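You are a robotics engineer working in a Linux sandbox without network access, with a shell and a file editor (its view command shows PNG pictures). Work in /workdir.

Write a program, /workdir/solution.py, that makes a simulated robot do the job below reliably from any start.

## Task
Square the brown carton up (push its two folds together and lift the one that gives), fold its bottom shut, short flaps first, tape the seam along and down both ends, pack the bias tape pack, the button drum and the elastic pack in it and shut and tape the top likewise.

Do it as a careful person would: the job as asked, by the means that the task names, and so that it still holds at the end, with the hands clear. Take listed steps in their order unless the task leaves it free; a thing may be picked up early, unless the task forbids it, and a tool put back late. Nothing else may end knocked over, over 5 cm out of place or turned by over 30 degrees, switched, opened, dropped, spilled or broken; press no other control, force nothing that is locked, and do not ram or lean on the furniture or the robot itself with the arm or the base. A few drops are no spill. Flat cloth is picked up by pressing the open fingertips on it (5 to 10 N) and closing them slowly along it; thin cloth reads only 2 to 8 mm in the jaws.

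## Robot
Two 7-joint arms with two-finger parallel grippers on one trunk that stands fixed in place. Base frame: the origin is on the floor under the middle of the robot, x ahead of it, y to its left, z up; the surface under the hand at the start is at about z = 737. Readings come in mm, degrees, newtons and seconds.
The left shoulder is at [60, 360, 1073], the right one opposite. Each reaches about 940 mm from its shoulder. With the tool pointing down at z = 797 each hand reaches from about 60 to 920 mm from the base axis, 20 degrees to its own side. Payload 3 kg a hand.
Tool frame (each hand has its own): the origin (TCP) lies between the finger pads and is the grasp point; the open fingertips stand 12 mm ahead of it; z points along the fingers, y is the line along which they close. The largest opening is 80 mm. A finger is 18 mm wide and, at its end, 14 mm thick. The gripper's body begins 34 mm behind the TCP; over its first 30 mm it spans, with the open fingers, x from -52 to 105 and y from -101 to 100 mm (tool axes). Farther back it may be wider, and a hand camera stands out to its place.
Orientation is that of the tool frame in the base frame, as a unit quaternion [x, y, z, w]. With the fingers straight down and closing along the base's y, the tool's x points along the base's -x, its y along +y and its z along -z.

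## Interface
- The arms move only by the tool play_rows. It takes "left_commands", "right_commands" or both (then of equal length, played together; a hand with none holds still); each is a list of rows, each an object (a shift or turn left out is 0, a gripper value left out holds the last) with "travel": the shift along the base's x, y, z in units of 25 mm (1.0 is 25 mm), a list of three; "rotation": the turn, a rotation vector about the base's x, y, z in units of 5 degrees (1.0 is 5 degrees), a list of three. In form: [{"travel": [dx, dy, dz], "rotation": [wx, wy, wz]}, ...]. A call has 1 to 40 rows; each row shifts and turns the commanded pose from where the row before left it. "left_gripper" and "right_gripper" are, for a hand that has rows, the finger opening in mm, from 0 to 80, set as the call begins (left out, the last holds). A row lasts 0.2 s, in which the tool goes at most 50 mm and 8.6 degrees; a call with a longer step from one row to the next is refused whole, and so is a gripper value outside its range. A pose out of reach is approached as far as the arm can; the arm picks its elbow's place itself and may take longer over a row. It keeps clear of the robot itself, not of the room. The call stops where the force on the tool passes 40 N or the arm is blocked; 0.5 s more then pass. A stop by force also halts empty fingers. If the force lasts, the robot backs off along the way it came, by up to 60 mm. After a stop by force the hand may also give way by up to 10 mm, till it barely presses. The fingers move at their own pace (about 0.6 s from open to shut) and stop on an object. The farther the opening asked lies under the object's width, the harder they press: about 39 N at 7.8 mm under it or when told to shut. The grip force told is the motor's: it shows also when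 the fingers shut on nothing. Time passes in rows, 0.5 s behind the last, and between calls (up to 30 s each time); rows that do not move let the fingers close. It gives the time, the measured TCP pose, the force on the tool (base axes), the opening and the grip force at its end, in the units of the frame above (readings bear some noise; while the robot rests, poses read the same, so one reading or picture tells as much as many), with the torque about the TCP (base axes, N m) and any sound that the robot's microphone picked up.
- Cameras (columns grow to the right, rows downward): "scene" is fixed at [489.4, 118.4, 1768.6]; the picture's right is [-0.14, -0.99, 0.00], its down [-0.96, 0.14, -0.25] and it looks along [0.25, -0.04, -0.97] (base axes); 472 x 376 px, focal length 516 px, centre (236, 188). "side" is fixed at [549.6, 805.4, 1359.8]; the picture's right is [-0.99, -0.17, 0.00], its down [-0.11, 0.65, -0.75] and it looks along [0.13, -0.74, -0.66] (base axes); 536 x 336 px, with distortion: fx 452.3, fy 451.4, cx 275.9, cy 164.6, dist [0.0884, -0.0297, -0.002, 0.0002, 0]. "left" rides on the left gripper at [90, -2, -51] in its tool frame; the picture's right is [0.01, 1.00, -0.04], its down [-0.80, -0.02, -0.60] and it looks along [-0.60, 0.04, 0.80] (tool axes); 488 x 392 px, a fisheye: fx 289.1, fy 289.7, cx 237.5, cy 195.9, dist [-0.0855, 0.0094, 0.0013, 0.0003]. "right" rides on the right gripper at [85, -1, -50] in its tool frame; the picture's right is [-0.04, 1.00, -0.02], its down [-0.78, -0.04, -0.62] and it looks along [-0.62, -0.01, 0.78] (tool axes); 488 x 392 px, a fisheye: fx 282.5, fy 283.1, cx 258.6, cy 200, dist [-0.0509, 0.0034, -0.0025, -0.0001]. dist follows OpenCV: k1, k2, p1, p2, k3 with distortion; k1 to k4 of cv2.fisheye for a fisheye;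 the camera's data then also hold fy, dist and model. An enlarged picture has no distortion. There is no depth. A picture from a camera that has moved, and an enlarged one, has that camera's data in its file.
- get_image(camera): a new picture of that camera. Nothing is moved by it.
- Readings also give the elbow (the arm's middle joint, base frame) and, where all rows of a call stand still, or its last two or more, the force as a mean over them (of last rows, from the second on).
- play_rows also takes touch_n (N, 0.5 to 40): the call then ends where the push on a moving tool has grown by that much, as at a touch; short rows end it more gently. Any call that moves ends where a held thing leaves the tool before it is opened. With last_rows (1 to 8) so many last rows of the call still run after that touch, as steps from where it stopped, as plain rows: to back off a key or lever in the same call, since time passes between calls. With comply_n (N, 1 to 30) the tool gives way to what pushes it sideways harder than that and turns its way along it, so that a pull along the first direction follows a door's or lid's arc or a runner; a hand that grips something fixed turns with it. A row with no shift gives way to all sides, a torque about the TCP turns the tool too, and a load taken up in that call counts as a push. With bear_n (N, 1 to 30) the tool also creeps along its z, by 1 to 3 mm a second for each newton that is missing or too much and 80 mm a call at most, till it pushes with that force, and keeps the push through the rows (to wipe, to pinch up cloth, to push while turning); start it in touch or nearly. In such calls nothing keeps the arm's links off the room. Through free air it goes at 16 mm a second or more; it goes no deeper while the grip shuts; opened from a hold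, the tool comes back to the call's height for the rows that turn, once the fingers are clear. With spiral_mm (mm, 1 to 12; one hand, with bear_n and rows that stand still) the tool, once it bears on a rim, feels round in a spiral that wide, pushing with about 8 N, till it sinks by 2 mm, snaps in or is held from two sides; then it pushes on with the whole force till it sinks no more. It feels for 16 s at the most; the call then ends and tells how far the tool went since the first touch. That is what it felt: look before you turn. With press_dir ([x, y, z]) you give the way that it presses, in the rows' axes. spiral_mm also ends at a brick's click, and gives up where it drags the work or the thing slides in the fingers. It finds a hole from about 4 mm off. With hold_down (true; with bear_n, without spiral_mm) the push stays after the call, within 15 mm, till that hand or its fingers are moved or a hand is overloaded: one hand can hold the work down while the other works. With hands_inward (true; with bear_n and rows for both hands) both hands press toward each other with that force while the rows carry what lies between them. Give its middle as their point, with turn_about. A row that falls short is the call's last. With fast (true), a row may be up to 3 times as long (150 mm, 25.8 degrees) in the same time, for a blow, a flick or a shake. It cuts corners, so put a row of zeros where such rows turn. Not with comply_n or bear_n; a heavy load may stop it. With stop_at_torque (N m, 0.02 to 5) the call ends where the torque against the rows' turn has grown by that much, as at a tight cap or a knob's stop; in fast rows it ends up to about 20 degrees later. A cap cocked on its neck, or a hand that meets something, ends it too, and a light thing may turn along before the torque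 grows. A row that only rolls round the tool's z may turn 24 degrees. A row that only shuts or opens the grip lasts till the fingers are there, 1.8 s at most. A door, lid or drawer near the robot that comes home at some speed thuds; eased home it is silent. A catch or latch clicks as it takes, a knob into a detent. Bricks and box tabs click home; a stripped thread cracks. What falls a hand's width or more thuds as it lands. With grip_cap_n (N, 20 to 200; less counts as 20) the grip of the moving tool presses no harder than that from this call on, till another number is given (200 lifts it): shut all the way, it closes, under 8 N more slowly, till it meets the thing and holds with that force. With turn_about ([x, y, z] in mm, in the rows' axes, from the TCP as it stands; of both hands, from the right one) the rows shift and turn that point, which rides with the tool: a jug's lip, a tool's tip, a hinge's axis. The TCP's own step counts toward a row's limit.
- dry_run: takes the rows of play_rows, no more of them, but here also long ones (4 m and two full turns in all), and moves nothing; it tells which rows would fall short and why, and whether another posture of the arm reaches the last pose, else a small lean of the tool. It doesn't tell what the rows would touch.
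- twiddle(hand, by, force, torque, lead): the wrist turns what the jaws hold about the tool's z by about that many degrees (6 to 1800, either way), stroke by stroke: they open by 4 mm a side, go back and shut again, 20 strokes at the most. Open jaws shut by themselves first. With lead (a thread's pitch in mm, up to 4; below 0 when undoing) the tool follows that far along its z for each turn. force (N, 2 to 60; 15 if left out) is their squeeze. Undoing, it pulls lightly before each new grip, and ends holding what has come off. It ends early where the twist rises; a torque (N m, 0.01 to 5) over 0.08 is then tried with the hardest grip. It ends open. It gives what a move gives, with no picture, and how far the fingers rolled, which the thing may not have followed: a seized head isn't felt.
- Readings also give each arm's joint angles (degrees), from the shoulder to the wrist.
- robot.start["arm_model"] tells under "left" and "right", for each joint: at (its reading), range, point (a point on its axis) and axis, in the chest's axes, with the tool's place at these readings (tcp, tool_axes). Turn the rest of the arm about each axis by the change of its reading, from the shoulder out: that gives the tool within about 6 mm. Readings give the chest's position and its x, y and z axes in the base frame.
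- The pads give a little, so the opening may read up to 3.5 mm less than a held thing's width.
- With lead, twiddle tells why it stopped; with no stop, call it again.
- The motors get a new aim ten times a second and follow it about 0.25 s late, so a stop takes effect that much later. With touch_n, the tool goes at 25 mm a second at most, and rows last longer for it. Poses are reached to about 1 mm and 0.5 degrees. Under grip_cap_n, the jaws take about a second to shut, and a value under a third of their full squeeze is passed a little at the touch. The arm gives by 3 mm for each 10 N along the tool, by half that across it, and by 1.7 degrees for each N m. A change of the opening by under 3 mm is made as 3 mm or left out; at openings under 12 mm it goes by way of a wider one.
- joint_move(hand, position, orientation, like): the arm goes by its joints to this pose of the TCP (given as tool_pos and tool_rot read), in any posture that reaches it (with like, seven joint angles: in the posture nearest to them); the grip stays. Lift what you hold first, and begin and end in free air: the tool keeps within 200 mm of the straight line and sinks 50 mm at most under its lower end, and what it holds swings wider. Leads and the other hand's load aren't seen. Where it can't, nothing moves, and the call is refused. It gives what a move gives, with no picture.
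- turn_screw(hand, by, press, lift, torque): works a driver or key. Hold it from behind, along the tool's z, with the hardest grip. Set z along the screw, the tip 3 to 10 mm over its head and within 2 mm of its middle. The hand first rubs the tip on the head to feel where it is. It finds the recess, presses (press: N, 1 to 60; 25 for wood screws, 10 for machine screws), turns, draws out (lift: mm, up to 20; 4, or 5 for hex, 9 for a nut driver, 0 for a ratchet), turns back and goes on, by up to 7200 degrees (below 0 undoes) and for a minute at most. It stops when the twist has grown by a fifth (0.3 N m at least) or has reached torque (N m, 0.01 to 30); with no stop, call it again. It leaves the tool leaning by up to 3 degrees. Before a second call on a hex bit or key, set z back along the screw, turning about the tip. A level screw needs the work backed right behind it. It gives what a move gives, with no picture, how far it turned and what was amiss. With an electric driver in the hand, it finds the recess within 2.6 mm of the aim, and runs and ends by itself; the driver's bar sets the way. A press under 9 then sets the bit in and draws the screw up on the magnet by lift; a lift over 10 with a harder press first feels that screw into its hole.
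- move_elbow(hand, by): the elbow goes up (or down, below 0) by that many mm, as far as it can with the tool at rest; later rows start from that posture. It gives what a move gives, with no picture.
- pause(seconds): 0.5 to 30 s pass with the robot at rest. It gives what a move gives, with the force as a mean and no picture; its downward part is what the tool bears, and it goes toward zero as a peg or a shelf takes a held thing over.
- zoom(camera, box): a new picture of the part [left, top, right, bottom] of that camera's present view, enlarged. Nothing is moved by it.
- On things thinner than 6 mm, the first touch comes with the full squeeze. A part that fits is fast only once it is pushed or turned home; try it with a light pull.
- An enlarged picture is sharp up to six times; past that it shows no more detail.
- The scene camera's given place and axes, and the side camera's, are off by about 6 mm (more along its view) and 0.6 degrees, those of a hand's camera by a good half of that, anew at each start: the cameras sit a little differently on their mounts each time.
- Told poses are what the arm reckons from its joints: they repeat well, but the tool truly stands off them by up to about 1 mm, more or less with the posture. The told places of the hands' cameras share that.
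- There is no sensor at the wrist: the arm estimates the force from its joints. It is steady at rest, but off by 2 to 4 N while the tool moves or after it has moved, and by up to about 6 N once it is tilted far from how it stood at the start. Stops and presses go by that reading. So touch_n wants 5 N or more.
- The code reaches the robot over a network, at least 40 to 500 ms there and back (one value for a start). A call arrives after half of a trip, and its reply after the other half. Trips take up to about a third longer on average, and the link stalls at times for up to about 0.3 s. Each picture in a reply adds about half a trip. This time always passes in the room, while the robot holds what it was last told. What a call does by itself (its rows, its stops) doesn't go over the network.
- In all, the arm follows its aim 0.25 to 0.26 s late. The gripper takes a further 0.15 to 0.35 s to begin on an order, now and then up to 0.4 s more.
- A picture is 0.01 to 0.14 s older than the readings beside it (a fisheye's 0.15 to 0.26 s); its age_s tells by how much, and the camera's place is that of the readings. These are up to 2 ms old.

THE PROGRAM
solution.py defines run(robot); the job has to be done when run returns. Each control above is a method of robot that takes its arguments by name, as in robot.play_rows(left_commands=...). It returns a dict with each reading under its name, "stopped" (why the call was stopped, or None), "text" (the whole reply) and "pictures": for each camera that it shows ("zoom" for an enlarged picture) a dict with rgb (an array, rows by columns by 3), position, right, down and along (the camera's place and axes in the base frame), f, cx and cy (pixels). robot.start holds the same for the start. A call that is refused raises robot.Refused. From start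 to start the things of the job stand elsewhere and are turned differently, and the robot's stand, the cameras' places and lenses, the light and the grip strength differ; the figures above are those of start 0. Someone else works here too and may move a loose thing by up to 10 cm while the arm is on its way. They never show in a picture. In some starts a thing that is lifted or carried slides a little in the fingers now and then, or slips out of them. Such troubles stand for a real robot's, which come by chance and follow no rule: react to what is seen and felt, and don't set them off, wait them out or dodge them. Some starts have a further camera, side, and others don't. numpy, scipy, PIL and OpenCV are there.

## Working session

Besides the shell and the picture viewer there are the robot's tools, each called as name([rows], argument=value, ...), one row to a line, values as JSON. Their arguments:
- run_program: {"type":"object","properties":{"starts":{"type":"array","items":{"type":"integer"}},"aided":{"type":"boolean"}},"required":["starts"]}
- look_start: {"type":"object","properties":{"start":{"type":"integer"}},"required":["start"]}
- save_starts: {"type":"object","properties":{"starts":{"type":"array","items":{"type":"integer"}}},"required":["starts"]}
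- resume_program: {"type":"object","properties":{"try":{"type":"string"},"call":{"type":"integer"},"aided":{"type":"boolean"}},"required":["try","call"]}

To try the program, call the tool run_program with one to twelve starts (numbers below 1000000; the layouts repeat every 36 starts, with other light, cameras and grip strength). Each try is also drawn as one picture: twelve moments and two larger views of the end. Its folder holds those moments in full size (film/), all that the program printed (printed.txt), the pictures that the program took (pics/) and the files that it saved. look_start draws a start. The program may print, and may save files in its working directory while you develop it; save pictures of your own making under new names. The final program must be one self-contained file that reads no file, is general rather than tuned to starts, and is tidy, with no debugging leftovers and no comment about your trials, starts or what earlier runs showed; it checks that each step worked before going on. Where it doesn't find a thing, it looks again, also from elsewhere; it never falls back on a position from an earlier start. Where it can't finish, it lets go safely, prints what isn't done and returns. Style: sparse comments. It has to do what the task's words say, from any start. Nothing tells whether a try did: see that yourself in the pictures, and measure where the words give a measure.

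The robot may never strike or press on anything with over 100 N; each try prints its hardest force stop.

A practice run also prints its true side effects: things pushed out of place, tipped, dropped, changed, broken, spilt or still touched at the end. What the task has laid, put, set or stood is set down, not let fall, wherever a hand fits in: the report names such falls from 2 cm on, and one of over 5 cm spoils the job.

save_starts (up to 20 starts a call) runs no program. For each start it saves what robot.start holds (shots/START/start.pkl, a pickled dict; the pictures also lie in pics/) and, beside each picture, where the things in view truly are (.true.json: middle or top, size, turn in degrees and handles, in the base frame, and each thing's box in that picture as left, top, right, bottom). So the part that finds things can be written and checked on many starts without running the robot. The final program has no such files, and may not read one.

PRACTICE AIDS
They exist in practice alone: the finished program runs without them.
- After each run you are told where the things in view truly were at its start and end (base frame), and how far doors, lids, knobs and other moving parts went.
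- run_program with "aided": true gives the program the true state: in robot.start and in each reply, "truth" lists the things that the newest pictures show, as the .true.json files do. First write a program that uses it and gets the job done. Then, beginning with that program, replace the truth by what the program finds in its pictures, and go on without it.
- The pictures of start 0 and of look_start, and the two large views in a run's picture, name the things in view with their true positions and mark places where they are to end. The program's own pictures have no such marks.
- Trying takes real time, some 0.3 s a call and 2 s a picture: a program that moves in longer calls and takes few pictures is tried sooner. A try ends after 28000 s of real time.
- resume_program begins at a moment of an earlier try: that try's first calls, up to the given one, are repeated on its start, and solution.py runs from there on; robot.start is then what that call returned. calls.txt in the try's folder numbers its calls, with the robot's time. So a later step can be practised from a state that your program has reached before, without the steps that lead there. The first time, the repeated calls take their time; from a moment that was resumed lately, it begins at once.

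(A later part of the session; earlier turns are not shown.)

run_program(starts=[37,47,62,54,55,56,57,58,59,60,61,63], aided=true)

```text
start 37: the program ran to its end; ended at 774 s after 370 calls; force stops 0; side effects: none; picture: runs/088_start37/film.png
truly, at the start (base frame, mm): brown carton middle [611.0, 144.0, 749.0], turned -97.0 degrees; bias tape pack middle [610.0, -323.0, 774.0], turned -122.0 degrees; brown carton inside top [567.0, 149.0, 825.0], turned -97.0 degrees; button drum middle [553.0, -251.0, 775.0], turned 112.0 degrees; elastic pack middle [667.0, -256.0, 773.0], turned 54.0 degrees; red tape gun middle [578.0, 400.0, 776.0], turned 20.0 degrees; brown carton left wall middle [615.0, 178.0, 755.0], turned to 2.0 degrees (shut 90.0, open 0.0); brown carton left bottom flap middle [531.0, 188.0, 755.0], turned to 0.0 degrees (shut 90.0, open 0.0); brown carton left top flap middle [700.0, 169.0, 755.0], turned to 0.0 degrees (shut 90.0, open 0.0); brown carton front bottom flap middle [523.0, 154.0, 749.0], turned to 0.0 degrees (shut 90.0, open 0.0); brown carton front top flap middle [700.0, 133.0, 749.0], turned to 0.0 degrees (shut 90.0, open 0.0); order board middle [614.0, -286.0, 753.0], turned -92.0 degrees; brown carton back wall middle [594.0, -5.0, 758.0], turned to 178.0 degrees (shut 90.0, open 0.0); brown carton back bottom flap middle [506.0, 5.0, 758.0], turned to 0.0 degrees (shut 90.0, open 0.0); carton leaflet middle [874.0, 40.0, 880.0], turned -100.0 degrees; small yellow t-shirt middle [473.0, -529.0, 797.0], its own corners (two of the hem, then the upper outer ends) [[484.0, -608.0, 767.0], [470.0, -536.0, 767.0], [568.0, -473.0, 767.0], [401.0, -590.0, 767.0]], the middle of its top edge [490.0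, -444.0, 771.0], 20% lying open
truly, at the end (base frame, mm): brown carton middle [404.0, -26.0, 799.0], turned -168.0 degrees; bias tape pack middle [390.0, 26.0, 766.0], turned 104.0 degrees; brown carton inside top [388.0, 49.0, 755.0], turned -168.0 degrees; button drum middle [376.0, 90.0, 767.0], turned -52.0 degrees; elastic pack middle [391.0, 28.0, 796.0], turned -77.0 degrees; brown carton right top flap middle [312.0, 35.0, 846.0], turned to 89.9 degrees (shut 90.0, open 0.0); brown carton right wall middle [275.0, 25.0, 799.0], turned to 87.4 degrees (shut 90.0, open 0.0); brown carton back top flap middle [374.0, 86.0, 850.0], turned to 90.2 degrees (shut 90.0, open 0.0); brown carton front top flap middle [396.0, 12.0, 850.0], turned to 90.2 degrees (shut 90.0, open 0.0); brown carton back wall middle [365.0, 123.0, 799.0], turned to 92.6 degrees (shut 90.0, open 0.0); brown carton back bottom flap middle [374.0, 86.0, 749.0], turned to 90.0 degrees (shut 90.0, open 0.0); brown carton front bottom flap middle [396.0, 12.0, 749.0], turned to 90.0 degrees (shut 90.0, open 0.0); brown carton left top flap middle [457.0, 63.0, 846.0], turned to 89.9 degrees (shut 90.0, open 0.0); brown carton left bottom flap middle [457.0, 63.0, 752.0], turned to 89.7 degrees (shut 90.0, open 0.0); brown carton left wall middle [494.0, 72.0, 799.0], turned to 87.4 degrees (shut 90.0, open 0.0); red tape gun middle [584.0, 402.0, 776.0], turned 20.0 degrees
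truly, parts that move: brown carton left wall turns from 90 (shut) to 0 (open) degrees: 2 at the start, 2 to 90.3 on the way, 87.4 at the end; brown carton left bottom flap turns from 90 (shut) to 0 (open) degrees: 0 at the start, 0 to 99.5 on the way, 89.7 at the end; brown carton left top flap turns from 90 (shut) to 0 (open) degrees: 0 at the start, 0 to 90.5 on the way, 89.9 at the end; brown carton front bottom flap turns from 90 (shut) to 0 (open) degrees: 0 at the start, -0.7 to 90.3 on the way, 90 at the end; brown carton front top flap turns from 90 (shut) to 0 (open) degrees: 0 at the start, -2.4 to 90.3 on the way, 90.2 at the end; brown carton back wall turns from 90 (shut) to 0 (open) degrees: 178 at the start, 89.7 to 178 on the way, 92.6 at the end; brown carton back bottom flap turns from 90 (shut) to 0 (open) degrees: 0 at the start, -0.4 to 90.3 on the way, 90 at the end; brown carton right wall turns from 90 (shut) to 0 (open) degrees: 2 at the start, 2 to 90.3 on the way, 87.4 at the end

start 47: the program ran to its end; ended at 903 s after 376 calls; force stops 0; side effects: none; picture: runs/088_start47/film.png
truly, at the start (base frame, mm): brown carton middle [683.0, 298.0, 747.0], turned -94.0 degrees; bias tape pack middle [836.0, -50.0, 772.0], turned 100.0 degrees; brown carton inside top [638.0, 301.0, 823.0], turned -94.0 degrees; button drum middle [892.0, -105.0, 773.0], turned 38.0 degrees; elastic pack middle [774.0, -104.0, 771.0], turned -64.0 degrees; brown carton left bottom flap middle [601.0, 339.0, 753.0], turned to 0.0 degrees (shut 90.0, open 0.0); brown carton front bottom flap middle [594.0, 304.0, 747.0], turned to 0.0 degrees (shut 90.0, open 0.0); small yellow t-shirt middle [725.0, -335.0, 798.0], its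 own corners (two of the hem, then the upper outer ends) [[731.0, -414.0, 767.0], [721.0, -342.0, 767.0], [823.0, -285.0, 767.0], [649.0, -390.0, 767.0]], the middle of its top edge [748.0, -251.0, 771.0], 21% lying open
truly, at the end (base frame, mm): brown carton middle [436.0, -12.0, 797.0], turned -166.0 degrees; bias tape pack middle [412.0, 35.0, 764.0], turned 105.0 degrees; brown carton inside top [418.0, 63.0, 753.0], turned -166.0 degrees; button drum middle [403.0, 105.0, 765.0], turned 143.0 degrees; elastic pack middle [416.0, 42.0, 794.0], turned 105.0 degrees; brown carton right top flap middle [343.0, 46.0, 844.0], turned to 89.9 degrees (shut 90.0, open 0.0); brown carton right wall middle [306.0, 36.0, 797.0], turned to 87.5 degrees (shut 90.0, open 0.0); brown carton back top flap middle [402.0, 99.0, 848.0], turned to 90.2 degrees (shut 90.0, open 0.0); brown carton front top flap middle [427.0, 26.0, 848.0], turned to 90.2 degrees (shut 90.0, open 0.0); brown carton back wall middle [393.0, 136.0, 797.0], turned to 92.5 degrees (shut 90.0, open 0.0); brown carton back bottom flap middle [402.0, 99.0, 747.0], turned to 90.0 degrees (shut 90.0, open 0.0); brown carton front bottom flap middle [427.0, 26.0, 747.0], turned to 90.0 degrees (shut 90.0, open 0.0); brown carton left top flap middle [486.0, 78.0, 844.0], turned to 89.9 degrees (shut 90.0, open 0.0); brown carton left bottom flap middle [486.0, 78.0, 750.0], turned to 89.7 degrees (shut 90.0, open 0.0); brown carton left wall middle [523.0, 89.0, 797.0], turned to 87.5 degrees (shut 90.0, open 0.0); red tape gun middle [707.0, 559.0, 774.0], turned 2.0 degrees
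truly, parts that move: brown carton left bottom flap turns from 90 (shut) to 0 (open) degrees: 0 at the start, 0 to 99.8 on the way, 89.7 at the end; brown carton front bottom flap turns from 90 (shut) to 0 (open) degrees: 0 at the start, -0.3 to 90.3 on the way, 90 at the end; brown carton left wall turns from 90 (shut) to 0 (open) degrees: 2 at the start, 2 to 91.4 on the way, 87.5 at the end; brown carton right wall turns from 90 (shut) to 0 (open) degrees: 2 at the start, 2 to 91.4 on the way, 87.5 at the end; brown carton back wall turns from 90 (shut) to 0 (open) degrees: 178 at the start, 88.6 to 178 on the way, 92.5 at the end; brown carton back top flap turns from 90 (shut) to 0 (open) degrees: 0 at the start, -91.3 to 90.3 on the way, 90.2 at the end; brown carton left top flap turns from 90 (shut) to 0 (open) degrees: 0 at the start, 0 to 91 on the way, 89.9 at the end; brown carton back bottom flap turns from 90 (shut) to 0 (open) degrees: 0 at the start, 0 to 90.3 on the way, 90 at the end

start 62: the program ran to its end; ended at 853 s after 397 calls; force stops 1, the hardest at 46 N; side effects: none; picture: runs/088_start62/film.png
truly, at the start (base frame, mm): bias tape pack middle [776.0, -222.0, 764.0], turned -158.0 degrees; brown carton inside top [719.0, 208.0, 818.0], turned 148.0 degrees; button drum middle [717.0, -164.0, 766.0], turned -81.0 degrees; elastic pack middle [832.0, -153.0, 763.0], turned 172.0 degrees; brown carton back bottom flap middle [616.0, 325.0, 750.0], turned to 0.0 degrees (shut 90.0, open 0.0); brown carton back wall middle [569.0, 250.0, 750.0], turned to 178.0 degrees (shut 90.0, open 0.0); brown carton right bottom flap middle [584.0, 341.0, 744.0], turned to -0.0 degrees (shut 90.0, open 0.0); brown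 carton right wall middle [539.0, 269.0, 744.0], turned to 2.0 degrees (shut 90.0, open 0.0); brown carton back top flap middle [522.0, 175.0, 750.0], turned to 0.0 degrees (shut 90.0, open 0.0); brown carton right top flap middle [494.0, 196.0, 744.0], turned to -0.0 degrees (shut 90.0, open 0.0); brown carton front bottom flap middle [743.0, 246.0, 741.0], turned to 0.0 degrees (shut 90.0, open 0.0); brown carton left bottom flap middle [771.0, 224.0, 748.0], turned to 0.0 degrees (shut 90.0, open 0.0); brown carton left wall middle [726.0, 152.0, 748.0], turned to 2.0 degrees (shut 90.0, open 0.0); red tape gun middle [760.0, 450.0, 768.0], turned 12.0 degrees; brown carton front top flap middle [649.0, 95.0, 741.0], turned to 0.0 degrees (shut 90.0, open 0.0); brown carton left top flap middle [681.0, 80.0, 748.0], turned to 0.0 degrees (shut 90.0, open 0.0)
truly, at the end (base frame, mm): brown carton middle [419.0, -14.0, 792.0], turned -166.0 degrees; bias tape pack middle [401.0, 37.0, 757.0], turned -75.0 degrees; brown carton inside top [401.0, 61.0, 747.0], turned -166.0 degrees; button drum middle [389.0, 101.0, 759.0], turned 114.0 degrees; elastic pack middle [406.0, 41.0, 784.0], turned -76.0 degrees; brown carton right top flap middle [326.0, 44.0, 839.0], turned to 89.9 degrees (shut 90.0, open 0.0); brown carton right wall middle [289.0, 33.0, 792.0], turned to 87.4 degrees (shut 90.0, open 0.0); brown carton right bottom flap middle [326.0, 44.0, 745.0], turned to 89.7 degrees (shut 90.0, open 0.0); brown carton back top flap middle [385.0, 97.0, 842.0], turned to 90.2 degrees (shut 90.0, open 0.0); brown carton front top flap middle [410.0, 23.0, 842.0], turned to 90.2 degrees (shut 90.0, open 0.0); brown carton back wall middle [376.0, 134.0, 792.0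], turned to 92.6 degrees (shut 90.0, open 0.0); brown carton back bottom flap middle [385.0, 97.0, 741.0], turned to 90.0 degrees (shut 90.0, open 0.0); brown carton front bottom flap middle [410.0, 23.0, 741.0], turned to 90.0 degrees (shut 90.0, open 0.0); brown carton left top flap middle [470.0, 76.0, 839.0], turned to 89.9 degrees (shut 90.0, open 0.0); brown carton left bottom flap middle [470.0, 76.0, 745.0], turned to 89.7 degrees (shut 90.0, open 0.0); brown carton left wall middle [506.0, 87.0, 792.0], turned to 87.4 degrees (shut 90.0, open 0.0)
truly, parts that move: brown carton back bottom flap turns from 90 (shut) to 0 (open) degrees: 0 at the start, -0.1 to 90.3 on the way, 90 at the end; brown carton back wall turns from 90 (shut) to 0 (open) degrees: 178 at the start, 89.2 to 178 on the way, 92.6 at the end; brown carton right bottom flap turns from 90 (shut) to 0 (open) degrees: -0 at the start, -0.1 to 90.4 on the way, 89.7 at the end; brown carton right wall turns from 90 (shut) to 0 (open) degrees: 2 at the start, 2 to 90.8 on the way, 87.4 at the end; brown carton back top flap turns from 90 (shut) to 0 (open) degrees: 0 at the start, -95.7 to 90.3 on the way, 90.2 at the end; brown carton right top flap turns from 90 (shut) to 0 (open) degrees: -0 at the start, -0.1 to 99.7 on the way, 89.9 at the end; brown carton front bottom flap turns from 90 (shut) to 0 (open) degrees: 0 at the start, -0.2 to 90.3 on the way, 90 at the end; brown carton left bottom flap turns from 90 (shut) to 0 (open) degrees: 0 at the start, 0 to 99.8 on the way, 89.7 at the end

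start 54: the program ran to its end; ended at 797 s after 398 calls; force stops 0; side effects: none; picture: runs/088_start54/film.png
truly, at the start (base frame, mm): brown carton middle [605.0, 142.0, 747.0], turned -166.0 degrees; bias tape pack middle [600.0, -289.0, 770.0], turned -42.0 degrees; brown carton inside top [595.0, 185.0, 823.0], turned -166.0 degrees; button drum middle [565.0, -181.0, 771.0], turned -95.0 degrees; elastic pack middle [662.0, -189.0, 769.0], turned -9.0 degrees; brown carton front bottom flap middle [584.0, 228.0, 747.0], turned to 0.0 degrees (shut 90.0, open 0.0); brown carton left bottom flap middle [619.0, 233.0, 753.0], turned to 0.0 degrees (shut 90.0, open 0.0); brown carton back bottom flap middle [439.0, 193.0, 756.0], turned to 0.0 degrees (shut 90.0, open 0.0); order board middle [611.0, -231.0, 750.0], turned -95.0 degrees; brown carton left wall middle [640.0, 150.0, 753.0], turned to 2.0 degrees (shut 90.0, open 0.0); brown carton back wall middle [460.0, 106.0, 756.0], turned to 178.0 degrees (shut 90.0, open 0.0); red tape gun middle [697.0, 437.0, 774.0], turned -7.0 degrees; brown carton left top flap middle [660.0, 68.0, 753.0], turned to 0.0 degrees (shut 90.0, open 0.0); brown carton front top flap middle [627.0, 56.0, 747.0], turned to 0.0 degrees (shut 90.0, open 0.0); brown carton back top flap middle [481.0, 20.0, 756.0], turned to 0.0 degrees (shut 90.0, open 0.0); small yellow t-shirt middle [628.0, -493.0, 798.0], its own corners (two of the hem, then the upper outer ends) [[620.0, -571.0, 768.0], [623.0, -499.0, 768.0], [734.0, -461.0, 768.0], [544.0, -534.0, 768.0]], the middle of its top edge [666.0, -413.0, 771.0], 20% lying open
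truly, at the end (base frame, mm): brown carton middle [410.0, -19.0, 797.0], turned -166.0 degrees; bias tape pack middle [392.0, 33.0, 763.0], turned 106.0 degrees; button drum middle [379.0, 95.0, 764.0], turned 99.0 degrees; elastic pack middle [393.0, 35.0, 791.0], turned 104.0 degrees; brown carton right top flap middle [317.0, 39.0, 844.0], turned to 89.9 degrees (shut 90.0, open 0.0); brown carton right wall middle [280.0, 28.0, 797.0], turned to 87.4 degrees (shut 90.0, open 0.0); brown carton back top flap middle [376.0, 92.0, 848.0], turned to 90.2 degrees (shut 90.0, open 0.0); brown carton front top flap middle [401.0, 18.0, 848.0], turned to 90.2 degrees (shut 90.0, open 0.0); brown carton back wall middle [367.0, 129.0, 797.0], turned to 92.6 degrees (shut 90.0, open 0.0); brown carton back bottom flap middle [376.0, 92.0, 747.0], turned to 90.0 degrees (shut 90.0, open 0.0); brown carton front bottom flap middle [401.0, 18.0, 747.0], turned to 90.0 degrees (shut 90.0, open 0.0); brown carton left top flap middle [461.0, 71.0, 844.0], turned to 89.9 degrees (shut 90.0, open 0.0); brown carton left bottom flap middle [461.0, 71.0, 750.0], turned to 89.7 degrees (shut 90.0, open 0.0); brown carton left wall middle [497.0, 82.0, 797.0], turned to 87.4 degrees (shut 90.0, open 0.0); red tape gun middle [698.0, 440.0, 774.0], turned -6.0 degrees; blue shorts middle [711.0, 642.0, 797.0], its own corners (two of the hem, then the upper outer ends) [[755.0, 687.0, 768.0], [643.0, 676.0, 768.0], [628.0, 700.0, 791.0], [761.0, 729.0, 770.0]], the middle of its top edge [627.0, 657.0, 810.0], 19% lying open
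truly, parts that move: brown carton front bottom flap turns from 90 (shut) to 0 (open) degrees: 0 at the start, -0.2 to 90.3 on the way, 90 at the end; brown carton left bottom flap turns from 90 (shut) to 0 (open) degrees: 0 at the start, 0 to 99.5 on the way, 89.7 at the end; brown carton back bottom flap turns from 90 (shut) to 0 (open) degrees: 0 at the start, 0 to 90.3 on the way, 90 at the end; brown carton left wall turns from 90 (shut) to 0 (open) degrees: 2 at the start, 2 to 90.5 on the way, 87.4 at the end; brown carton back wall turns from 90 (shut) to 0 (open) degrees: 178 at the start, 89.5 to 178 on the way, 92.6 at the end; brown carton left top flap turns from 90 (shut) to 0 (open) degrees: 0 at the start, 0 to 90.3 on the way, 89.9 at the end; brown carton front top flap turns from 90 (shut) to 0 (open) degrees: 0 at the start, -3.1 to 90.3 on the way, 90.2 at the end; brown carton back top flap turns from 90 (shut) to 0 (open) degrees: 0 at the start, -93.4 to 90.3 on the way, 90.2 at the end

start 55: the program ran to its end; ended at 1081 s after 477 calls; force stops 0; side effects: none; picture: runs/088_start55/film.png
truly, at the start (base frame, mm): brown carton middle [662.0, 231.0, 743.0], turned -118.0 degrees; bias tape pack middle [678.0, -198.0, 769.0], turned -152.0 degrees; brown carton inside top [623.0, 252.0, 820.0], turned -118.0 degrees; button drum middle [616.0, -156.0, 770.0], turned 163.0 degrees; elastic pack middle [713.0, -125.0, 767.0], turned 1.0 degrees; order board middle [667.0, -172.0, 747.0], turned -85.0 degrees; brown carton left bottom flap middle [604.0, 302.0, 750.0], turned to 0.0 degrees (shut 90.0, open 0.0); brown carton front bottom flap middle [584.0, 273.0, 743.0], turned to 0.0 degrees (shut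 90.0, open 0.0); brown carton right wall middle [575.0, 68.0, 746.0], turned to 2.0 degrees (shut 90.0, open 0.0); brown carton back top flap middle [670.0, 57.0, 753.0], turned to 0.0 degrees (shut 90.0, open 0.0); brown carton back wall middle [592.0, 99.0, 753.0], turned to 178.0 degrees (shut 90.0, open 0.0); brown carton right bottom flap middle [500.0, 108.0, 746.0], turned to -0.0 degrees (shut 90.0, open 0.0); brown carton left wall middle [679.0, 262.0, 750.0], turned to 2.0 degrees (shut 90.0, open 0.0); brown carton back bottom flap middle [513.0, 141.0, 753.0], turned to 0.0 degrees (shut 90.0, open 0.0)
truly, at the end (base frame, mm): brown carton middle [403.0, -15.0, 794.0], turned -167.0 degrees; bias tape pack middle [382.0, 53.0, 761.0], turned -82.0 degrees; brown carton inside top [386.0, 59.0, 749.0], turned -167.0 degrees; button drum middle [373.0, 113.0, 770.0], turned 5.0 degrees; elastic pack middle [383.0, 39.0, 792.0], turned 103.0 degrees; brown carton right top flap middle [310.0, 44.0, 841.0], turned to 90.0 degrees (shut 90.0, open 0.0); brown carton right wall middle [274.0, 35.0, 794.0], turned to 87.4 degrees (shut 90.0, open 0.0); brown carton back top flap middle [371.0, 96.0, 845.0], turned to 90.1 degrees (shut 90.0, open 0.0); brown carton front top flap middle [394.0, 22.0, 845.0], turned to 90.3 degrees (shut 90.0, open 0.0); brown carton back wall middle [363.0, 133.0, 794.0], turned to 92.6 degrees (shut 90.0, open 0.0); brown carton back bottom flap middle [371.0, 96.0, 743.0], turned to 90.0 degrees (shut 90.0, open 0.0); brown carton front bottom flap middle [394.0, 22.0, 743.0], turned to 90.0 degrees (shut 90.0, open 0.0); brown carton left top flap middle [455.0, 73.0, 841.0], turned to 90.0 degrees (shut 90.0, open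 0.0); brown carton left bottom flap middle [455.0, 73.0, 747.0], turned to 89.7 degrees (shut 90.0, open 0.0); brown carton left wall middle [492.0, 83.0, 794.0], turned to 87.4 degrees (shut 90.0, open 0.0); red tape gun middle [685.0, 510.0, 771.0], turned 2.0 degrees
truly, parts that move: brown carton left bottom flap turns from 90 (shut) to 0 (open) degrees: 0 at the start, 0 to 99.5 on the way, 89.7 at the end; brown carton front bottom flap turns from 90 (shut) to 0 (open) degrees: 0 at the start, -0.3 to 90.3 on the way, 90 at the end; brown carton right wall turns from 90 (shut) to 0 (open) degrees: 2 at the start, 2 to 90.3 on the way, 87.4 at the end; brown carton back top flap turns from 90 (shut) to 0 (open) degrees: 0 at the start, -65.9 to 90.3 on the way, 90.1 at the end; brown carton back wall turns from 90 (shut) to 0 (open) degrees: 178 at the start, 89.7 to 178 on the way, 92.6 at the end; brown carton right bottom flap turns from 90 (shut) to 0 (open) degrees: -0 at the start, -0 to 90.6 on the way, 89.7 at the end; brown carton left wall turns from 90 (shut) to 0 (open) degrees: 2 at the start, 2 to 90.3 on the way, 87.4 at the end; brown carton back bottom flap turns from 90 (shut) to 0 (open) degrees: 0 at the start, -0.5 to 90.3 on the way, 90 at the end

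start 56: the program ran to its end; ended at 832 s after 391 calls; force stops 0; side effects: none; picture: runs/088_start56/film.png
truly, at the start (base frame, mm): brown carton middle [656.0, 358.0, 745.0], turned -91.0 degrees; bias tape pack middle [688.0, -94.0, 770.0], turned -179.0 degrees; brown carton inside top [612.0, 359.0, 821.0], turned -91.0 degrees; button drum middle [653.0, -29.0, 769.0], turned -83.0 degrees; elastic pack middle [749.0, -38.0, 769.0], turned -46.0 degrees; order board middle [706.0, -61.0, 749.0], turned -90.0 degrees; brown carton left bottom flap middle [572.0, 394.0, 751.0], turned to 0.0 degrees (shut 90.0, open 0.0); brown carton front bottom flap middle [568.0, 359.0, 745.0], turned to 0.1 degrees (shut 90.0, open 0.0); small yellow t-shirt middle [755.0, -318.0, 794.0], its own corners (two of the hem, then the upper outer ends) [[775.0, -395.0, 764.0], [753.0, -325.0, 764.0], [842.0, -250.0, 764.0], [691.0, -387.0, 764.0]], the middle of its top edge [761.0, -231.0, 768.0], 20% lying open; brown carton back bottom flap middle [565.0, 210.0, 754.0], turned to 0.0 degrees (shut 90.0, open 0.0); brown carton left wall middle [657.0, 393.0, 751.0], turned to 2.0 degrees (shut 90.0, open 0.0); dark willow basket middle [765.0, -319.0, 780.0], turned 11.0 degrees; brown carton right bottom flap middle [568.0, 174.0, 747.0], turned to -0.0 degrees (shut 90.0, open 0.0); brown carton back wall middle [654.0, 208.0, 754.0], turned to 178.0 degrees (shut 90.0, open 0.0); brown carton right wall middle [653.0, 173.0, 747.0], turned to 2.0 degrees (shut 90.0, open 0.0); brown carton left top flap middle [742.0, 391.0, 751.0], turned to 0.0 degrees (shut 90.0, open 0.0)
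truly, at the end (base frame, mm): brown carton middle [408.0, 15.0, 795.0], turned -166.0 degrees; bias tape pack middle [390.0, 66.0, 761.0], turned -76.0 degrees; brown carton inside top [390.0, 89.0, 751.0], turned -166.0 degrees; button drum middle [375.0, 130.0, 761.0], turned 111.0 degrees; elastic pack middle [385.0, 70.0, 790.0], turned 105.0 degrees; brown carton right top flap middle [315.0, 72.0, 842.0], turned to 89.8 degrees (shut 90.0, open 0.0); brown carton right wall middle [278.0, 62.0, 795.0], turned to 87.4 degrees (shut 90.0, open 0.0); brown carton right bottom flap middle [315.0, 72.0, 748.0], turned to 89.7 degrees (shut 90.0, open 0.0); brown carton back top flap middle [374.0, 125.0, 846.0], turned to 90.1 degrees (shut 90.0, open 0.0); brown carton front top flap middle [399.0, 52.0, 846.0], turned to 90.2 degrees (shut 90.0, open 0.0); brown carton back wall middle [365.0, 162.0, 795.0], turned to 92.6 degrees (shut 90.0, open 0.0); brown carton back bottom flap middle [374.0, 125.0, 745.0], turned to 90.0 degrees (shut 90.0, open 0.0); brown carton front bottom flap middle [399.0, 52.0, 745.0], turned to 90.0 degrees (shut 90.0, open 0.0); brown carton left top flap middle [459.0, 105.0, 842.0], turned to 89.8 degrees (shut 90.0, open 0.0); brown carton left bottom flap middle [459.0, 105.0, 748.0], turned to 89.7 degrees (shut 90.0, open 0.0); brown carton left wall middle [495.0, 116.0, 795.0], turned to 87.4 degrees (shut 90.0, open 0.0)
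truly, parts that move: brown carton left bottom flap turns from 90 (shut) to 0 (open) degrees: 0 at the start, 0 to 100 on the way, 89.7 at the end; brown carton front bottom flap turns from 90 (shut) to 0 (open) degrees: 0.1 at the start, -0.3 to 90.3 on the way, 90 at the end; brown carton back bottom flap turns from 90 (shut) to 0 (open) degrees: 0 at the start, -0.6 to 90.3 on the way, 90 at the end; brown carton left wall turns from 90 (shut) to 0 (open) degrees: 2 at the start, 2 to 90.7 on the way, 87.4 at the end; brown carton right bottom flap turns from 90 (shut) to 0 (open) degrees: -0 at the start, -0 to 90.2 on the way, 89.7 at the end; brown carton back wall turns from 90 (shut) to 0 (open) degrees: 178 at the start, 89.3 to 178 on the way, 92.6 at the end; brown carton right wall turns from 90 (shut) to 0 (open) degrees: 2 at the start, 2 to 90.7 on the way, 87.4 at the end; brown carton left top flap turns from 90 (shut) to 0 (open) degrees: 0 at the start, 0 to 90 on the way, 89.8 at the end

start 57: the program ran to its end; ended at 756 s after 363 calls; force stops 0; side effects: none; picture: runs/088_start57/film.png
truly, at the start (base frame, mm): brown carton middle [665.0, 258.0, 748.0], turned -84.0 degrees; bias tape pack middle [618.0, -69.0, 772.0], turned 1.0 degrees; brown carton inside top [620.0, 254.0, 825.0], turned -84.0 degrees; button drum middle [685.0, -146.0, 774.0], turned 84.0 degrees; elastic pack middle [604.0, -149.0, 771.0], turned -109.0 degrees; brown carton left bottom flap middle [577.0, 285.0, 755.0], turned to 0.0 degrees (shut 90.0, open 0.0); brown carton front bottom flap middle [576.0, 250.0, 748.0], turned to 0.0 degrees (shut 90.0, open 0.0); brown carton left wall middle [661.0, 293.0, 755.0], turned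 to 2.0 degrees (shut 90.0, open 0.0); brown carton left top flap middle [746.0, 302.0, 755.0], turned to 0.0 degrees (shut 90.0, open 0.0); brown carton back bottom flap middle [591.0, 101.0, 757.0], turned to 0.0 degrees (shut 90.0, open 0.0); brown carton front top flap middle [753.0, 267.0, 748.0], turned to 0.0 degrees (shut 90.0, open 0.0); brown carton back wall middle [679.0, 109.0, 757.0], turned to 178.0 degrees (shut 90.0, open 0.0); order board middle [642.0, -113.0, 752.0], turned 103.0 degrees; brown carton back top flap middle [768.0, 118.0, 757.0], turned to 0.0 degrees (shut 90.0, open 0.0)
truly, at the end (base frame, mm): brown carton middle [450.0, -8.0, 799.0], turned -166.0 degrees; bias tape pack middle [430.0, 45.0, 765.0], turned 106.0 degrees; button drum middle [413.0, 103.0, 767.0], turned -172.0 degrees; elastic pack middle [431.0, 45.0, 793.0], turned 105.0 degrees; brown carton right top flap middle [356.0, 49.0, 846.0], turned to 89.9 degrees (shut 90.0, open 0.0); brown carton right wall middle [320.0, 39.0, 799.0], turned to 87.5 degrees (shut 90.0, open 0.0); brown carton back top flap middle [416.0, 102.0, 850.0], turned to 90.2 degrees (shut 90.0, open 0.0); brown carton front top flap middle [441.0, 29.0, 850.0], turned to 90.2 degrees (shut 90.0, open 0.0); brown carton back wall middle [407.0, 139.0, 799.0], turned to 92.5 degrees (shut 90.0, open 0.0); brown carton back bottom flap middle [416.0, 102.0, 748.0], turned to 90.0 degrees (shut 90.0, open 0.0); brown carton front bottom flap middle [441.0, 29.0, 748.0], turned to 90.0 degrees (shut 90.0, open 0.0); brown carton left top flap middle [500.0, 81.0, 846.0], turned to 89.9 degrees (shut 90.0, open 0.0); brown carton left bottom flap middle [500.0, 81.0, 752.0], turned to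 89.7 degrees (shut 90.0, open 0.0); brown carton left wall middle [537.0, 92.0, 799.0], turned to 87.5 degrees (shut 90.0, open 0.0); order board middle [642.0, -113.0, 752.0], turned 103.0 degrees
truly, parts that move: brown carton left bottom flap turns from 90 (shut) to 0 (open) degrees: 0 at the start, 0 to 99.7 on the way, 89.7 at the end; brown carton front bottom flap turns from 90 (shut) to 0 (open) degrees: 0 at the start, -0.3 to 90.3 on the way, 90 at the end; brown carton left wall turns from 90 (shut) to 0 (open) degrees: 2 at the start, 2 to 90.7 on the way, 87.5 at the end; brown carton left top flap turns from 90 (shut) to 0 (open) degrees: 0 at the start, 0 to 90.3 on the way, 89.9 at the end; brown carton back bottom flap turns from 90 (shut) to 0 (open) degrees: 0 at the start, 0 to 90.3 on the way, 90 at the end; brown carton front top flap turns from 90 (shut) to 0 (open) degrees: 0 at the start, -2.7 to 90.3 on the way, 90.2 at the end; brown carton back wall turns from 90 (shut) to 0 (open) degrees: 178 at the start, 89.3 to 178 on the way, 92.5 at the end; brown carton back top flap turns from 90 (shut) to 0 (open) degrees: 0 at the start, -93 to 90.3 on the way, 90.2 at the end

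start 58: the program ran to its end; ended at 812 s after 365 calls; force stops 0; side effects: none; picture: runs/088_start58/film.png
truly, at the start (base frame, mm): brown carton middle [673.0, 234.0, 744.0], turned -86.0 degrees; bias tape pack middle [736.0, -145.0, 768.0], turned -178.0 degrees; brown carton inside top [628.0, 232.0, 821.0], turned -86.0 degrees; button drum middle [793.0, -215.0, 770.0], turned -98.0 degrees; elastic pack middle [664.0, -243.0, 767.0], turned -56.0 degrees; brown carton left bottom flap middle [586.0, 264.0, 751.0], turned to 0.0 degrees (shut 90.0, open 0.0); brown carton front bottom flap middle [584.0, 229.0, 744.0], turned to 0.0 degrees (shut 90.0, open 0.0); brown carton left wall middle [670.0, 270.0, 751.0], turned to 2.0 degrees (shut 90.0, open 0.0); brown carton back bottom flap middle [593.0, 79.0, 753.0], turned to 0.0 degrees (shut 90.0, open 0.0); brown carton left top flap middle [755.0, 275.0, 751.0], turned to 0.0 degrees (shut 90.0, open 0.0); brown carton front top flap middle [761.0, 240.0, 744.0], turned to 0.0 degrees (shut 90.0, open 0.0); brown carton back wall middle [682.0, 85.0, 753.0], turned to 178.0 degrees (shut 90.0, open 0.0); red tape gun middle [651.0, 482.0, 771.0], turned 8.0 degrees; brown carton right bottom flap middle [600.0, 44.0, 747.0], turned to -0.0 degrees (shut 90.0, open 0.0); order board middle [735.0, -190.0, 748.0], turned 89.0 degrees; brown carton right wall middle [684.0, 50.0, 747.0], turned to 2.0 degrees (shut 90.0, open 0.0)
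truly, at the end (base frame, mm): brown carton middle [405.0, -18.0, 795.0], turned -167.0 degrees; bias tape pack middle [389.0, 31.0, 760.0], turned -76.0 degrees; button drum middle [378.0, 93.0, 761.0], turned 94.0 degrees; elastic pack middle [391.0, 31.0, 787.0], turned 103.0 degrees; brown carton right top flap middle [313.0, 41.0, 842.0], turned to 89.9 degrees (shut 90.0, open 0.0); brown carton right wall middle [276.0, 31.0, 795.0], turned to 87.4 degrees (shut 90.0, open 0.0); brown carton back top flap middle [373.0, 93.0, 845.0], turned to 90.2 degrees (shut 90.0, open 0.0); brown carton front top flap middle [397.0, 19.0, 845.0], turned to 90.2 degrees (shut 90.0, open 0.0); brown carton back wall middle [364.0, 130.0, 795.0], turned to 92.6 degrees (shut 90.0, open 0.0); brown carton back bottom flap middle [373.0, 93.0, 744.0], turned to 90.0 degrees (shut 90.0, open 0.0); brown carton front bottom flap middle [397.0, 19.0, 744.0], turned to 90.0 degrees (shut 90.0, open 0.0); brown carton left top flap middle [457.0, 71.0, 842.0], turned to 89.9 degrees (shut 90.0, open 0.0); brown carton left bottom flap middle [457.0, 71.0, 748.0], turned to 89.7 degrees (shut 90.0, open 0.0); brown carton left wall middle [494.0, 81.0, 795.0], turned to 87.4 degrees (shut 90.0, open 0.0); red tape gun middle [654.0, 483.0, 771.0], turned 8.0 degrees
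truly, parts that move: brown carton left bottom flap turns from 90 (shut) to 0 (open) degrees: 0 at the start, 0 to 99.7 on the way, 89.7 at the end; brown carton front bottom flap turns from 90 (shut) to 0 (open) degrees: 0 at the start, -0.1 to 90.3 on the way, 90 at the end; brown carton left wall turns from 90 (shut) to 0 (open) degrees: 2 at the start, 2 to 90.9 on the way, 87.4 at the end; brown carton back bottom flap turns from 90 (shut) to 0 (open) degrees: 0 at the start, 0 to 90.3 on the way, 90 at the end; brown carton left top flap turns from 90 (shut) to 0 (open) degrees: 0 at the start, 0 to 90 on the way, 89.9 at the end; brown carton front top flap turns from 90 (shut) to 0 (open) degrees: 0 at the start, -2.7 to 90.3 on the way, 90.2 at the end; brown carton back wall turns from 90 (shut) to 0 (open) degrees: 178 at the start, 89.1 to 178 on the way, 92.6 at the end; brown carton right bottom flap turns from 90 (shut) to 0 (open) degrees: -0 at the start, -0 to 90.6 on the way, 89.7 at the end

start 59: the program ran to its end; ended at 848 s after 361 calls; force stops 0; side effects: none; picture: runs/088_start59/film.png
truly, at the start (base frame, mm): brown carton middle [689.0, 137.0, 742.0], turned -91.0 degrees; bias tape pack middle [768.0, -256.0, 766.0], turned 111.0 degrees; brown carton inside top [644.0, 137.0, 819.0], turned -91.0 degrees; button drum middle [709.0, -180.0, 768.0], turned -100.0 degrees; elastic pack middle [826.0, -202.0, 765.0], turned 62.0 degrees; brown carton left bottom flap middle [604.0, 173.0, 749.0], turned to 0.0 degrees (shut 90.0, open 0.0); brown carton left wall middle [689.0, 172.0, 749.0], turned to 2.0 degrees (shut 90.0, open 0.0); brown carton front bottom flap middle [600.0, 138.0, 742.0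], turned to 0.0 degrees (shut 90.0, open 0.0); brown carton left top flap middle [774.0, 171.0, 749.0], turned to 0.0 degrees (shut 90.0, open 0.0); order board middle [755.0, -229.0, 746.0], turned -100.0 degrees; brown carton right bottom flap middle [602.0, -47.0, 745.0], turned to -0.0 degrees (shut 90.0, open 0.0); red tape gun middle [769.0, 409.0, 770.0], turned -6.0 degrees; brown carton front top flap middle [778.0, 136.0, 742.0], turned to 0.0 degrees (shut 90.0, open 0.0); brown carton back bottom flap middle [598.0, -12.0, 751.0], turned to 0.0 degrees (shut 90.0, open 0.0); small yellow t-shirt middle [766.0, -507.0, 793.0], its own corners (two of the hem, then the upper outer ends) [[766.0, -587.0, 763.0], [762.0, -514.0, 763.0], [867.0, -464.0, 763.0], [686.0, -557.0, 763.0]], the middle of its top edge [794.0, -425.0, 766.0], 21% lying open; brown carton back wall middle [687.0, -13.0, 751.0], turned to 178.0 degrees (shut 90.0, open 0.0)
truly, at the end (base frame, mm): brown carton middle [453.0, -4.0, 793.0], turned -167.0 degrees; bias tape pack middle [436.0, 48.0, 759.0], turned -76.0 degrees; brown carton inside top [437.0, 71.0, 748.0], turned -167.0 degrees; button drum middle [423.0, 112.0, 760.0], turned 93.0 degrees; elastic pack middle [440.0, 51.0, 786.0], turned -77.0 degrees; brown carton right top flap middle [361.0, 56.0, 840.0], turned to 89.9 degrees (shut 90.0, open 0.0); brown carton right wall middle [324.0, 46.0, 793.0], turned to 87.5 degrees (shut 90.0, open 0.0); brown carton back top flap middle [422.0, 108.0, 844.0], turned to 90.2 degrees (shut 90.0, open 0.0); brown carton front top flap middle [445.0, 34.0, 843.0], turned to 90.3 degrees (shut 90.0, open 0.0); brown carton back wall middle [414.0, 145.0, 793.0], turned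 to 92.5 degrees (shut 90.0, open 0.0); brown carton back bottom flap middle [422.0, 108.0, 742.0], turned to 90.0 degrees (shut 90.0, open 0.0); brown carton front bottom flap middle [445.0, 34.0, 742.0], turned to 90.0 degrees (shut 90.0, open 0.0); brown carton left top flap middle [506.0, 85.0, 840.0], turned to 89.9 degrees (shut 90.0, open 0.0); brown carton left bottom flap middle [506.0, 85.0, 746.0], turned to 89.7 degrees (shut 90.0, open 0.0); brown carton left wall middle [543.0, 95.0, 793.0], turned to 87.5 degrees (shut 90.0, open 0.0); red tape gun middle [765.0, 410.0, 770.0], turned -6.0 degrees
truly, parts that move: brown carton left bottom flap turns from 90 (shut) to 0 (open) degrees: 0 at the start, 0 to 99.4 on the way, 89.7 at the end; brown carton left wall turns from 90 (shut) to 0 (open) degrees: 2 at the start, 2 to 90.5 on the way, 87.5 at the end; brown carton front bottom flap turns from 90 (shut) to 0 (open) degrees: 0 at the start, -0.4 to 90.3 on the way, 90 at the end; brown carton left top flap turns from 90 (shut) to 0 (open) degrees: 0 at the start, 0 to 91.6 on the way, 89.9 at the end; brown carton right bottom flap turns from 90 (shut) to 0 (open) degrees: -0 at the start, -0 to 91.2 on the way, 89.7 at the end; brown carton front top flap turns from 90 (shut) to 0 (open) degrees: 0 at the start, -3.1 to 90.3 on the way, 90.3 at the end; brown carton back bottom flap turns from 90 (shut) to 0 (open) degrees: 0 at the start, 0 to 90.3 on the way, 90 at the end; brown carton back wall turns from 90 (shut) to 0 (open) degrees: 178 at the start, 89.5 to 178 on the way, 92.5 at the end

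start 60: the program ran to its end; ended at 875 s after 401 calls; force stops 0; side effects: none; picture: runs/088_start60/film.png
truly, at the start (base frame, mm): brown carton middle [637.0, 329.0, 745.0], turned -118.0 degrees; bias tape pack middle [740.0, -67.0, 770.0], turned 33.0 degrees; brown carton inside top [597.0, 350.0, 821.0], turned -118.0 degrees; button drum middle [750.0, -167.0, 770.0], turned 115.0 degrees; elastic pack middle [668.0, -129.0, 769.0], turned 130.0 degrees; brown carton back bottom flap middle [488.0, 239.0, 754.0], turned to 0.0 degrees (shut 90.0, open 0.0); brown carton front bottom flap middle [558.0, 371.0, 745.0], turned to 0.0 degrees (shut 90.0, open 0.0); brown carton left bottom flap middle [578.0, 400.0, 751.0], turned to 0.0 degrees (shut 90.0, open 0.0); brown carton back wall middle [566.0, 197.0, 754.0], turned to 178.0 degrees (shut 90.0, open 0.0); brown carton right bottom flap middle [475.0, 206.0, 747.0], turned to -0.0 degrees (shut 90.0, open 0.0); brown carton left wall middle [653.0, 360.0, 751.0], turned to 2.0 degrees (shut 90.0, open 0.0); brown carton right wall middle [550.0, 166.0, 747.0], turned to 2.0 degrees (shut 90.0, open 0.0); brown carton back top flap middle [645.0, 155.0, 754.0], turned to 0.0 degrees (shut 90.0, open 0.0); brown carton left top flap middle [728.0, 320.0, 751.0], turned to 0.0 degrees (shut 90.0, open 0.0); brown carton front top flap middle [715.0, 287.0, 745.0], turned to 0.0 degrees (shut 90.0, open 0.0); order board middle [727.0, -110.0, 748.0], turned 74.0 degrees
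truly, at the end (base frame, mm): brown carton middle [403.0, -17.0, 795.0], turned -168.0 degrees; bias tape pack middle [379.0, 36.0, 763.0], turned 101.0 degrees; brown carton inside top [386.0, 58.0, 751.0], turned -168.0 degrees; button drum middle [375.0, 101.0, 763.0], turned -51.0 degrees; elastic pack middle [386.0, 37.0, 794.0], turned -79.0 degrees; brown carton right top flap middle [311.0, 43.0, 842.0], turned to 89.9 degrees (shut 90.0, open 0.0); brown carton right wall middle [274.0, 34.0, 795.0], turned to 87.5 degrees (shut 90.0, open 0.0); brown carton back top flap middle [371.0, 95.0, 846.0], turned to 90.2 degrees (shut 90.0, open 0.0); brown carton front top flap middle [394.0, 21.0, 846.0], turned to 90.3 degrees (shut 90.0, open 0.0); brown carton back wall middle [363.0, 132.0, 795.0], turned to 92.5 degrees (shut 90.0, open 0.0); brown carton back bottom flap middle [371.0, 95.0, 745.0], turned to 90.0 degrees (shut 90.0, open 0.0); brown carton front bottom flap middle [394.0, 21.0, 745.0], turned to 90.0 degrees (shut 90.0, open 0.0); brown carton left top flap middle [455.0, 72.0, 842.0], turned to 89.9 degrees (shut 90.0, open 0.0); brown carton left bottom flap middle [455.0, 72.0, 748.0], turned to 89.7 degrees (shut 90.0, open 0.0); brown carton left wall middle [492.0, 82.0, 795.0], turned to 87.5 degrees (shut 90.0, open 0.0); red tape gun middle [662.0, 549.0, 772.0], turned 26.0 degrees
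truly, parts that move: brown carton back bottom flap turns from 90 (shut) to 0 (open) degrees: 0 at the start, -0.4 to 90.3 on the way, 90 at the end; brown carton front bottom flap turns from 90 (shut) to 0 (open) degrees: 0 at the start, -0.3 to 90.3 on the way, 90 at the end; brown carton left bottom flap turns from 90 (shut) to 0 (open) degrees: 0 at the start, 0 to 99.5 on the way, 89.7 at the end; brown carton back wall turns from 90 (shut) to 0 (open) degrees: 178 at the start, 90 to 178 on the way, 92.5 at the end; brown carton right bottom flap turns from 90 (shut) to 0 (open) degrees: -0 at the start, -0 to 91.3 on the way, 89.7 at the end; brown carton left wall turns from 90 (shut) to 0 (open) degrees: 2 at the start, 2 to 90 on the way, 87.5 at the end; brown carton right wall turns from 90 (shut) to 0 (open) degrees: 2 at the start, 2 to 90 on the way, 87.5 at the end; brown carton back top flap turns from 90 (shut) to 0 (open) degrees: 0 at the start, -90 to 90.3 on the way, 90.2 at the end

start 61: the program ran to its end; ended at 529 s after 270 calls; force stops 0; side effects: none; picture: runs/088_start61/film.png
truly, at the start (base frame, mm): bias tape pack middle [564.0, -368.0, 759.0], turned -125.0 degrees; brown carton inside top [608.0, 36.0, 810.0], turned -176.0 degrees; button drum middle [524.0, -283.0, 760.0], turned -93.0 degrees; elastic pack middle [632.0, -306.0, 758.0], turned 22.0 degrees; order board middle [563.0, -326.0, 738.0], turned -105.0 degrees; brown carton back bottom flap middle [455.0, 71.0, 743.0], turned to 0.0 degrees (shut 90.0, open 0.0); small yellow t-shirt middle [555.0, -570.0, 784.0], its own corners (two of the hem, then the upper outer ends) [[542.0, -649.0, 753.0], [550.0, -576.0, 753.0], [662.0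, -544.0, 753.0], [468.0, -607.0, 753.0]], the middle of its top edge [596.0, -493.0, 757.0], 21% lying open; brown carton front bottom flap middle [605.0, 80.0, 734.0], turned to 0.0 degrees (shut 90.0, open 0.0); brown carton left bottom flap middle [640.0, 79.0, 740.0], turned to 0.0 degrees (shut 90.0, open 0.0); brown carton back wall middle [461.0, -18.0, 743.0], turned to 178.0 degrees (shut 90.0, open 0.0); dark willow basket middle [563.0, -575.0, 769.0], turned -13.0 degrees; brown carton left wall middle [646.0, -6.0, 740.0], turned to 2.0 degrees (shut 90.0, open 0.0); red tape gun middle [655.0, 319.0, 761.0], turned 0.0 degrees; brown carton back top flap middle [467.0, -107.0, 743.0], turned to 0.0 degrees (shut 90.0, open 0.0); brown carton right top flap middle [431.0, -105.0, 736.0], turned to -0.0 degrees (shut 90.0, open 0.0); brown carton front top flap middle [616.0, -97.0, 734.0], turned to 0.0 degrees (shut 90.0, open 0.0)
truly, at the end (base frame, mm): brown carton middle [394.0, 25.0, 784.0], turned 90.0 degrees; bias tape pack middle [564.0, -368.0, 759.0], turned -125.0 degrees; brown carton inside top [470.0, 25.0, 740.0], turned 90.0 degrees; button drum middle [524.0, -283.0, 760.0], turned -93.0 degrees; elastic pack middle [632.0, -306.0, 758.0], turned 22.0 degrees; brown carton right top flap middle [470.0, 140.0, 869.0], turned to 0.0 degrees (shut 90.0, open 0.0); order board middle [563.0, -326.0, 738.0], turned -105.0 degrees; brown carton right wall middle [470.0, 140.0, 784.0], turned to 87.5 degrees (shut 90.0, open 0.0); small yellow t-shirt middle [555.0, -570.0, 784.0], its own corners (two of the hem, then the upper outer ends) [[542.0, -649.0, 753.0], [550.0, -576.0, 753.0], [662.0, -544.0, 753.0], [468.0, -607.0, 753.0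]], the middle of its top edge [596.0, -493.0, 757.0], 21% lying open; brown carton left top flap middle [471.0, -84.0, 869.0], turned to 0.0 degrees (shut 90.0, open 0.0); brown carton front top flap middle [394.0, 25.0, 873.0], turned to -0.3 degrees (shut 90.0, open 0.0); dark willow basket middle [563.0, -575.0, 769.0], turned -13.0 degrees; brown carton back top flap middle [581.0, 31.0, 852.0], turned to -63.2 degrees (shut 90.0, open 0.0); brown carton left wall middle [471.0, -84.0, 784.0], turned to 87.5 degrees (shut 90.0, open 0.0); brown carton right bottom flap middle [472.0, 102.0, 737.0], turned to 89.8 degrees (shut 90.0, open 0.0); red tape gun middle [655.0, 319.0, 761.0], turned -5.0 degrees
truly, parts that move: brown carton back bottom flap turns from 90 (shut) to 0 (open) degrees: 0 at the start, -0.2 to 90.3 on the way, 90.1 at the end; brown carton front bottom flap turns from 90 (shut) to 0 (open) degrees: 0 at the start, -0.1 to 90.3 on the way, 90.1 at the end; brown carton left bottom flap turns from 90 (shut) to 0 (open) degrees: 0 at the start, 0 to 99.6 on the way, 89.8 at the end; brown carton back wall turns from 90 (shut) to 0 (open) degrees: 178 at the start, 89.1 to 178 on the way, 92.5 at the end; brown carton left wall turns from 90 (shut) to 0 (open) degrees: 2 at the start, 2 to 90.9 on the way, 87.5 at the end; brown carton back top flap turns from 90 (shut) to 0 (open) degrees: 0 at the start, -63.4 to 5.1 on the way, -63.2 at the end; brown carton right top flap turns from 90 (shut) to 0 (open) degrees: -0 at the start, -0.1 to -0 on the way, 0 at the end; brown carton front top flap turns from 90 (shut) to 0 (open) degrees: 0 at the start, -3.5 to 3.3 on the way, -0.3 at the end

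start 63: the program ran to its end; ended at 796 s after 370 calls; force stops 0; side effects: none; picture: runs/088_start63/film.png
truly, at the start (base frame, mm): bias tape pack middle [691.0, -259.0, 756.0], turned 107.0 degrees; brown carton inside top [722.0, 252.0, 809.0], turned -168.0 degrees; button drum middle [679.0, -189.0, 757.0], turned 17.0 degrees; elastic pack middle [752.0, -177.0, 755.0], turned -7.0 degrees; brown carton back bottom flap middle [566.0, 265.0, 742.0], turned to 0.0 degrees (shut 90.0, open 0.0); brown carton right bottom flap middle [532.0, 254.0, 735.0], turned to -0.0 degrees (shut 90.0, open 0.0); brown carton back wall middle [584.0, 178.0, 742.0], turned to 178.0 degrees (shut 90.0, open 0.0); brown carton right wall middle [550.0, 171.0, 735.0], turned to 2.0 degrees (shut 90.0, open 0.0); brown carton front bottom flap middle [712.0, 296.0, 733.0], turned to 0.0 degrees (shut 90.0, open 0.0); order board middle [723.0, -214.0, 736.0], turned -93.0 degrees; brown carton left bottom flap middle [748.0, 299.0, 739.0], turned to 0.0 degrees (shut 90.0, open 0.0); brown carton back top flap middle [602.0, 91.0, 742.0], turned to 0.0 degrees (shut 90.0, open 0.0); brown carton right top flap middle [567.0, 87.0, 735.0], turned to -0.0 degrees (shut 90.0, open 0.0); brown carton left wall middle [765.0, 216.0, 739.0], turned to 2.0 degrees (shut 90.0, open 0.0); small yellow t-shirt middle [685.0, -459.0, 783.0], its own corners (two of the hem, then the upper outer ends) [[680.0, -538.0, 753.0], [681.0, -466.0, 753.0], [789.0, -423.0, 752.0], [602.0, -504.0, 752.0]], the middle of its top edge [719.0, -379.0, 756.0], 21% lying open; red tape gun middle [796.0, 465.0, 760.0], turned -8.0 degrees
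truly, at the end (base frame, mm): brown carton middle [459.0, -3.0, 783.0], turned -166.0 degrees; bias tape pack middle [441.0, 48.0, 749.0], turned -76.0 degrees; button drum middle [421.0, 111.0, 750.0], turned 121.0 degrees; elastic pack middle [436.0, 51.0, 777.0], turned 105.0 degrees; brown carton right top flap middle [365.0, 53.0, 830.0], turned to 89.9 degrees (shut 90.0, open 0.0); brown carton right wall middle [328.0, 42.0, 783.0], turned to 87.5 degrees (shut 90.0, open 0.0); brown carton back top flap middle [424.0, 107.0, 834.0], turned to 90.2 degrees (shut 90.0, open 0.0); brown carton front top flap middle [449.0, 34.0, 834.0], turned to 90.2 degrees (shut 90.0, open 0.0); brown carton back wall middle [414.0, 144.0, 783.0], turned to 92.5 degrees (shut 90.0, open 0.0); brown carton back bottom flap middle [424.0, 107.0, 733.0], turned to 90.0 degrees (shut 90.0, open 0.0); brown carton front bottom flap middle [449.0, 34.0, 733.0], turned to 90.0 degrees (shut 90.0, open 0.0); brown carton left top flap middle [508.0, 87.0, 830.0], turned to 89.9 degrees (shut 90.0, open 0.0); brown carton left bottom flap middle [508.0, 87.0, 736.0], turned to 89.7 degrees (shut 90.0, open 0.0); brown carton left wall middle [545.0, 98.0, 783.0], turned to 87.5 degrees (shut 90.0, open 0.0); red tape gun middle [792.0, 467.0, 760.0], turned -7.0 degrees
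truly, parts that move: brown carton back bottom flap turns from 90 (shut) to 0 (open) degrees: 0 at the start, 0 to 90.3 on the way, 90 at the end; brown carton right bottom flap turns from 90 (shut) to 0 (open) degrees: -0 at the start, -0 to 90.7 on the way, 89.7 at the end; brown carton back wall turns from 90 (shut) to 0 (open) degrees: 178 at the start, 89.3 to 178 on the way, 92.5 at the end; brown carton right wall turns from 90 (shut) to 0 (open) degrees: 2 at the start, 2 to 90.7 on the way, 87.5 at the end; brown carton front bottom flap turns from 90 (shut) to 0 (open) degrees: 0 at the start, -0.3 to 90.3 on the way, 90 at the end; brown carton left bottom flap turns from 90 (shut) to 0 (open) degrees: 0 at the start, 0 to 99.8 on the way, 89.7 at the end; brown carton back top flap turns from 90 (shut) to 0 (open) degrees: 0 at the start, -95.9 to 90.3 on the way, 90.2 at the end; brown carton right top flap turns from 90 (shut) to 0 (open) degrees: -0 at the start, -0.1 to 99.6 on the way, 89.9 at the end
```

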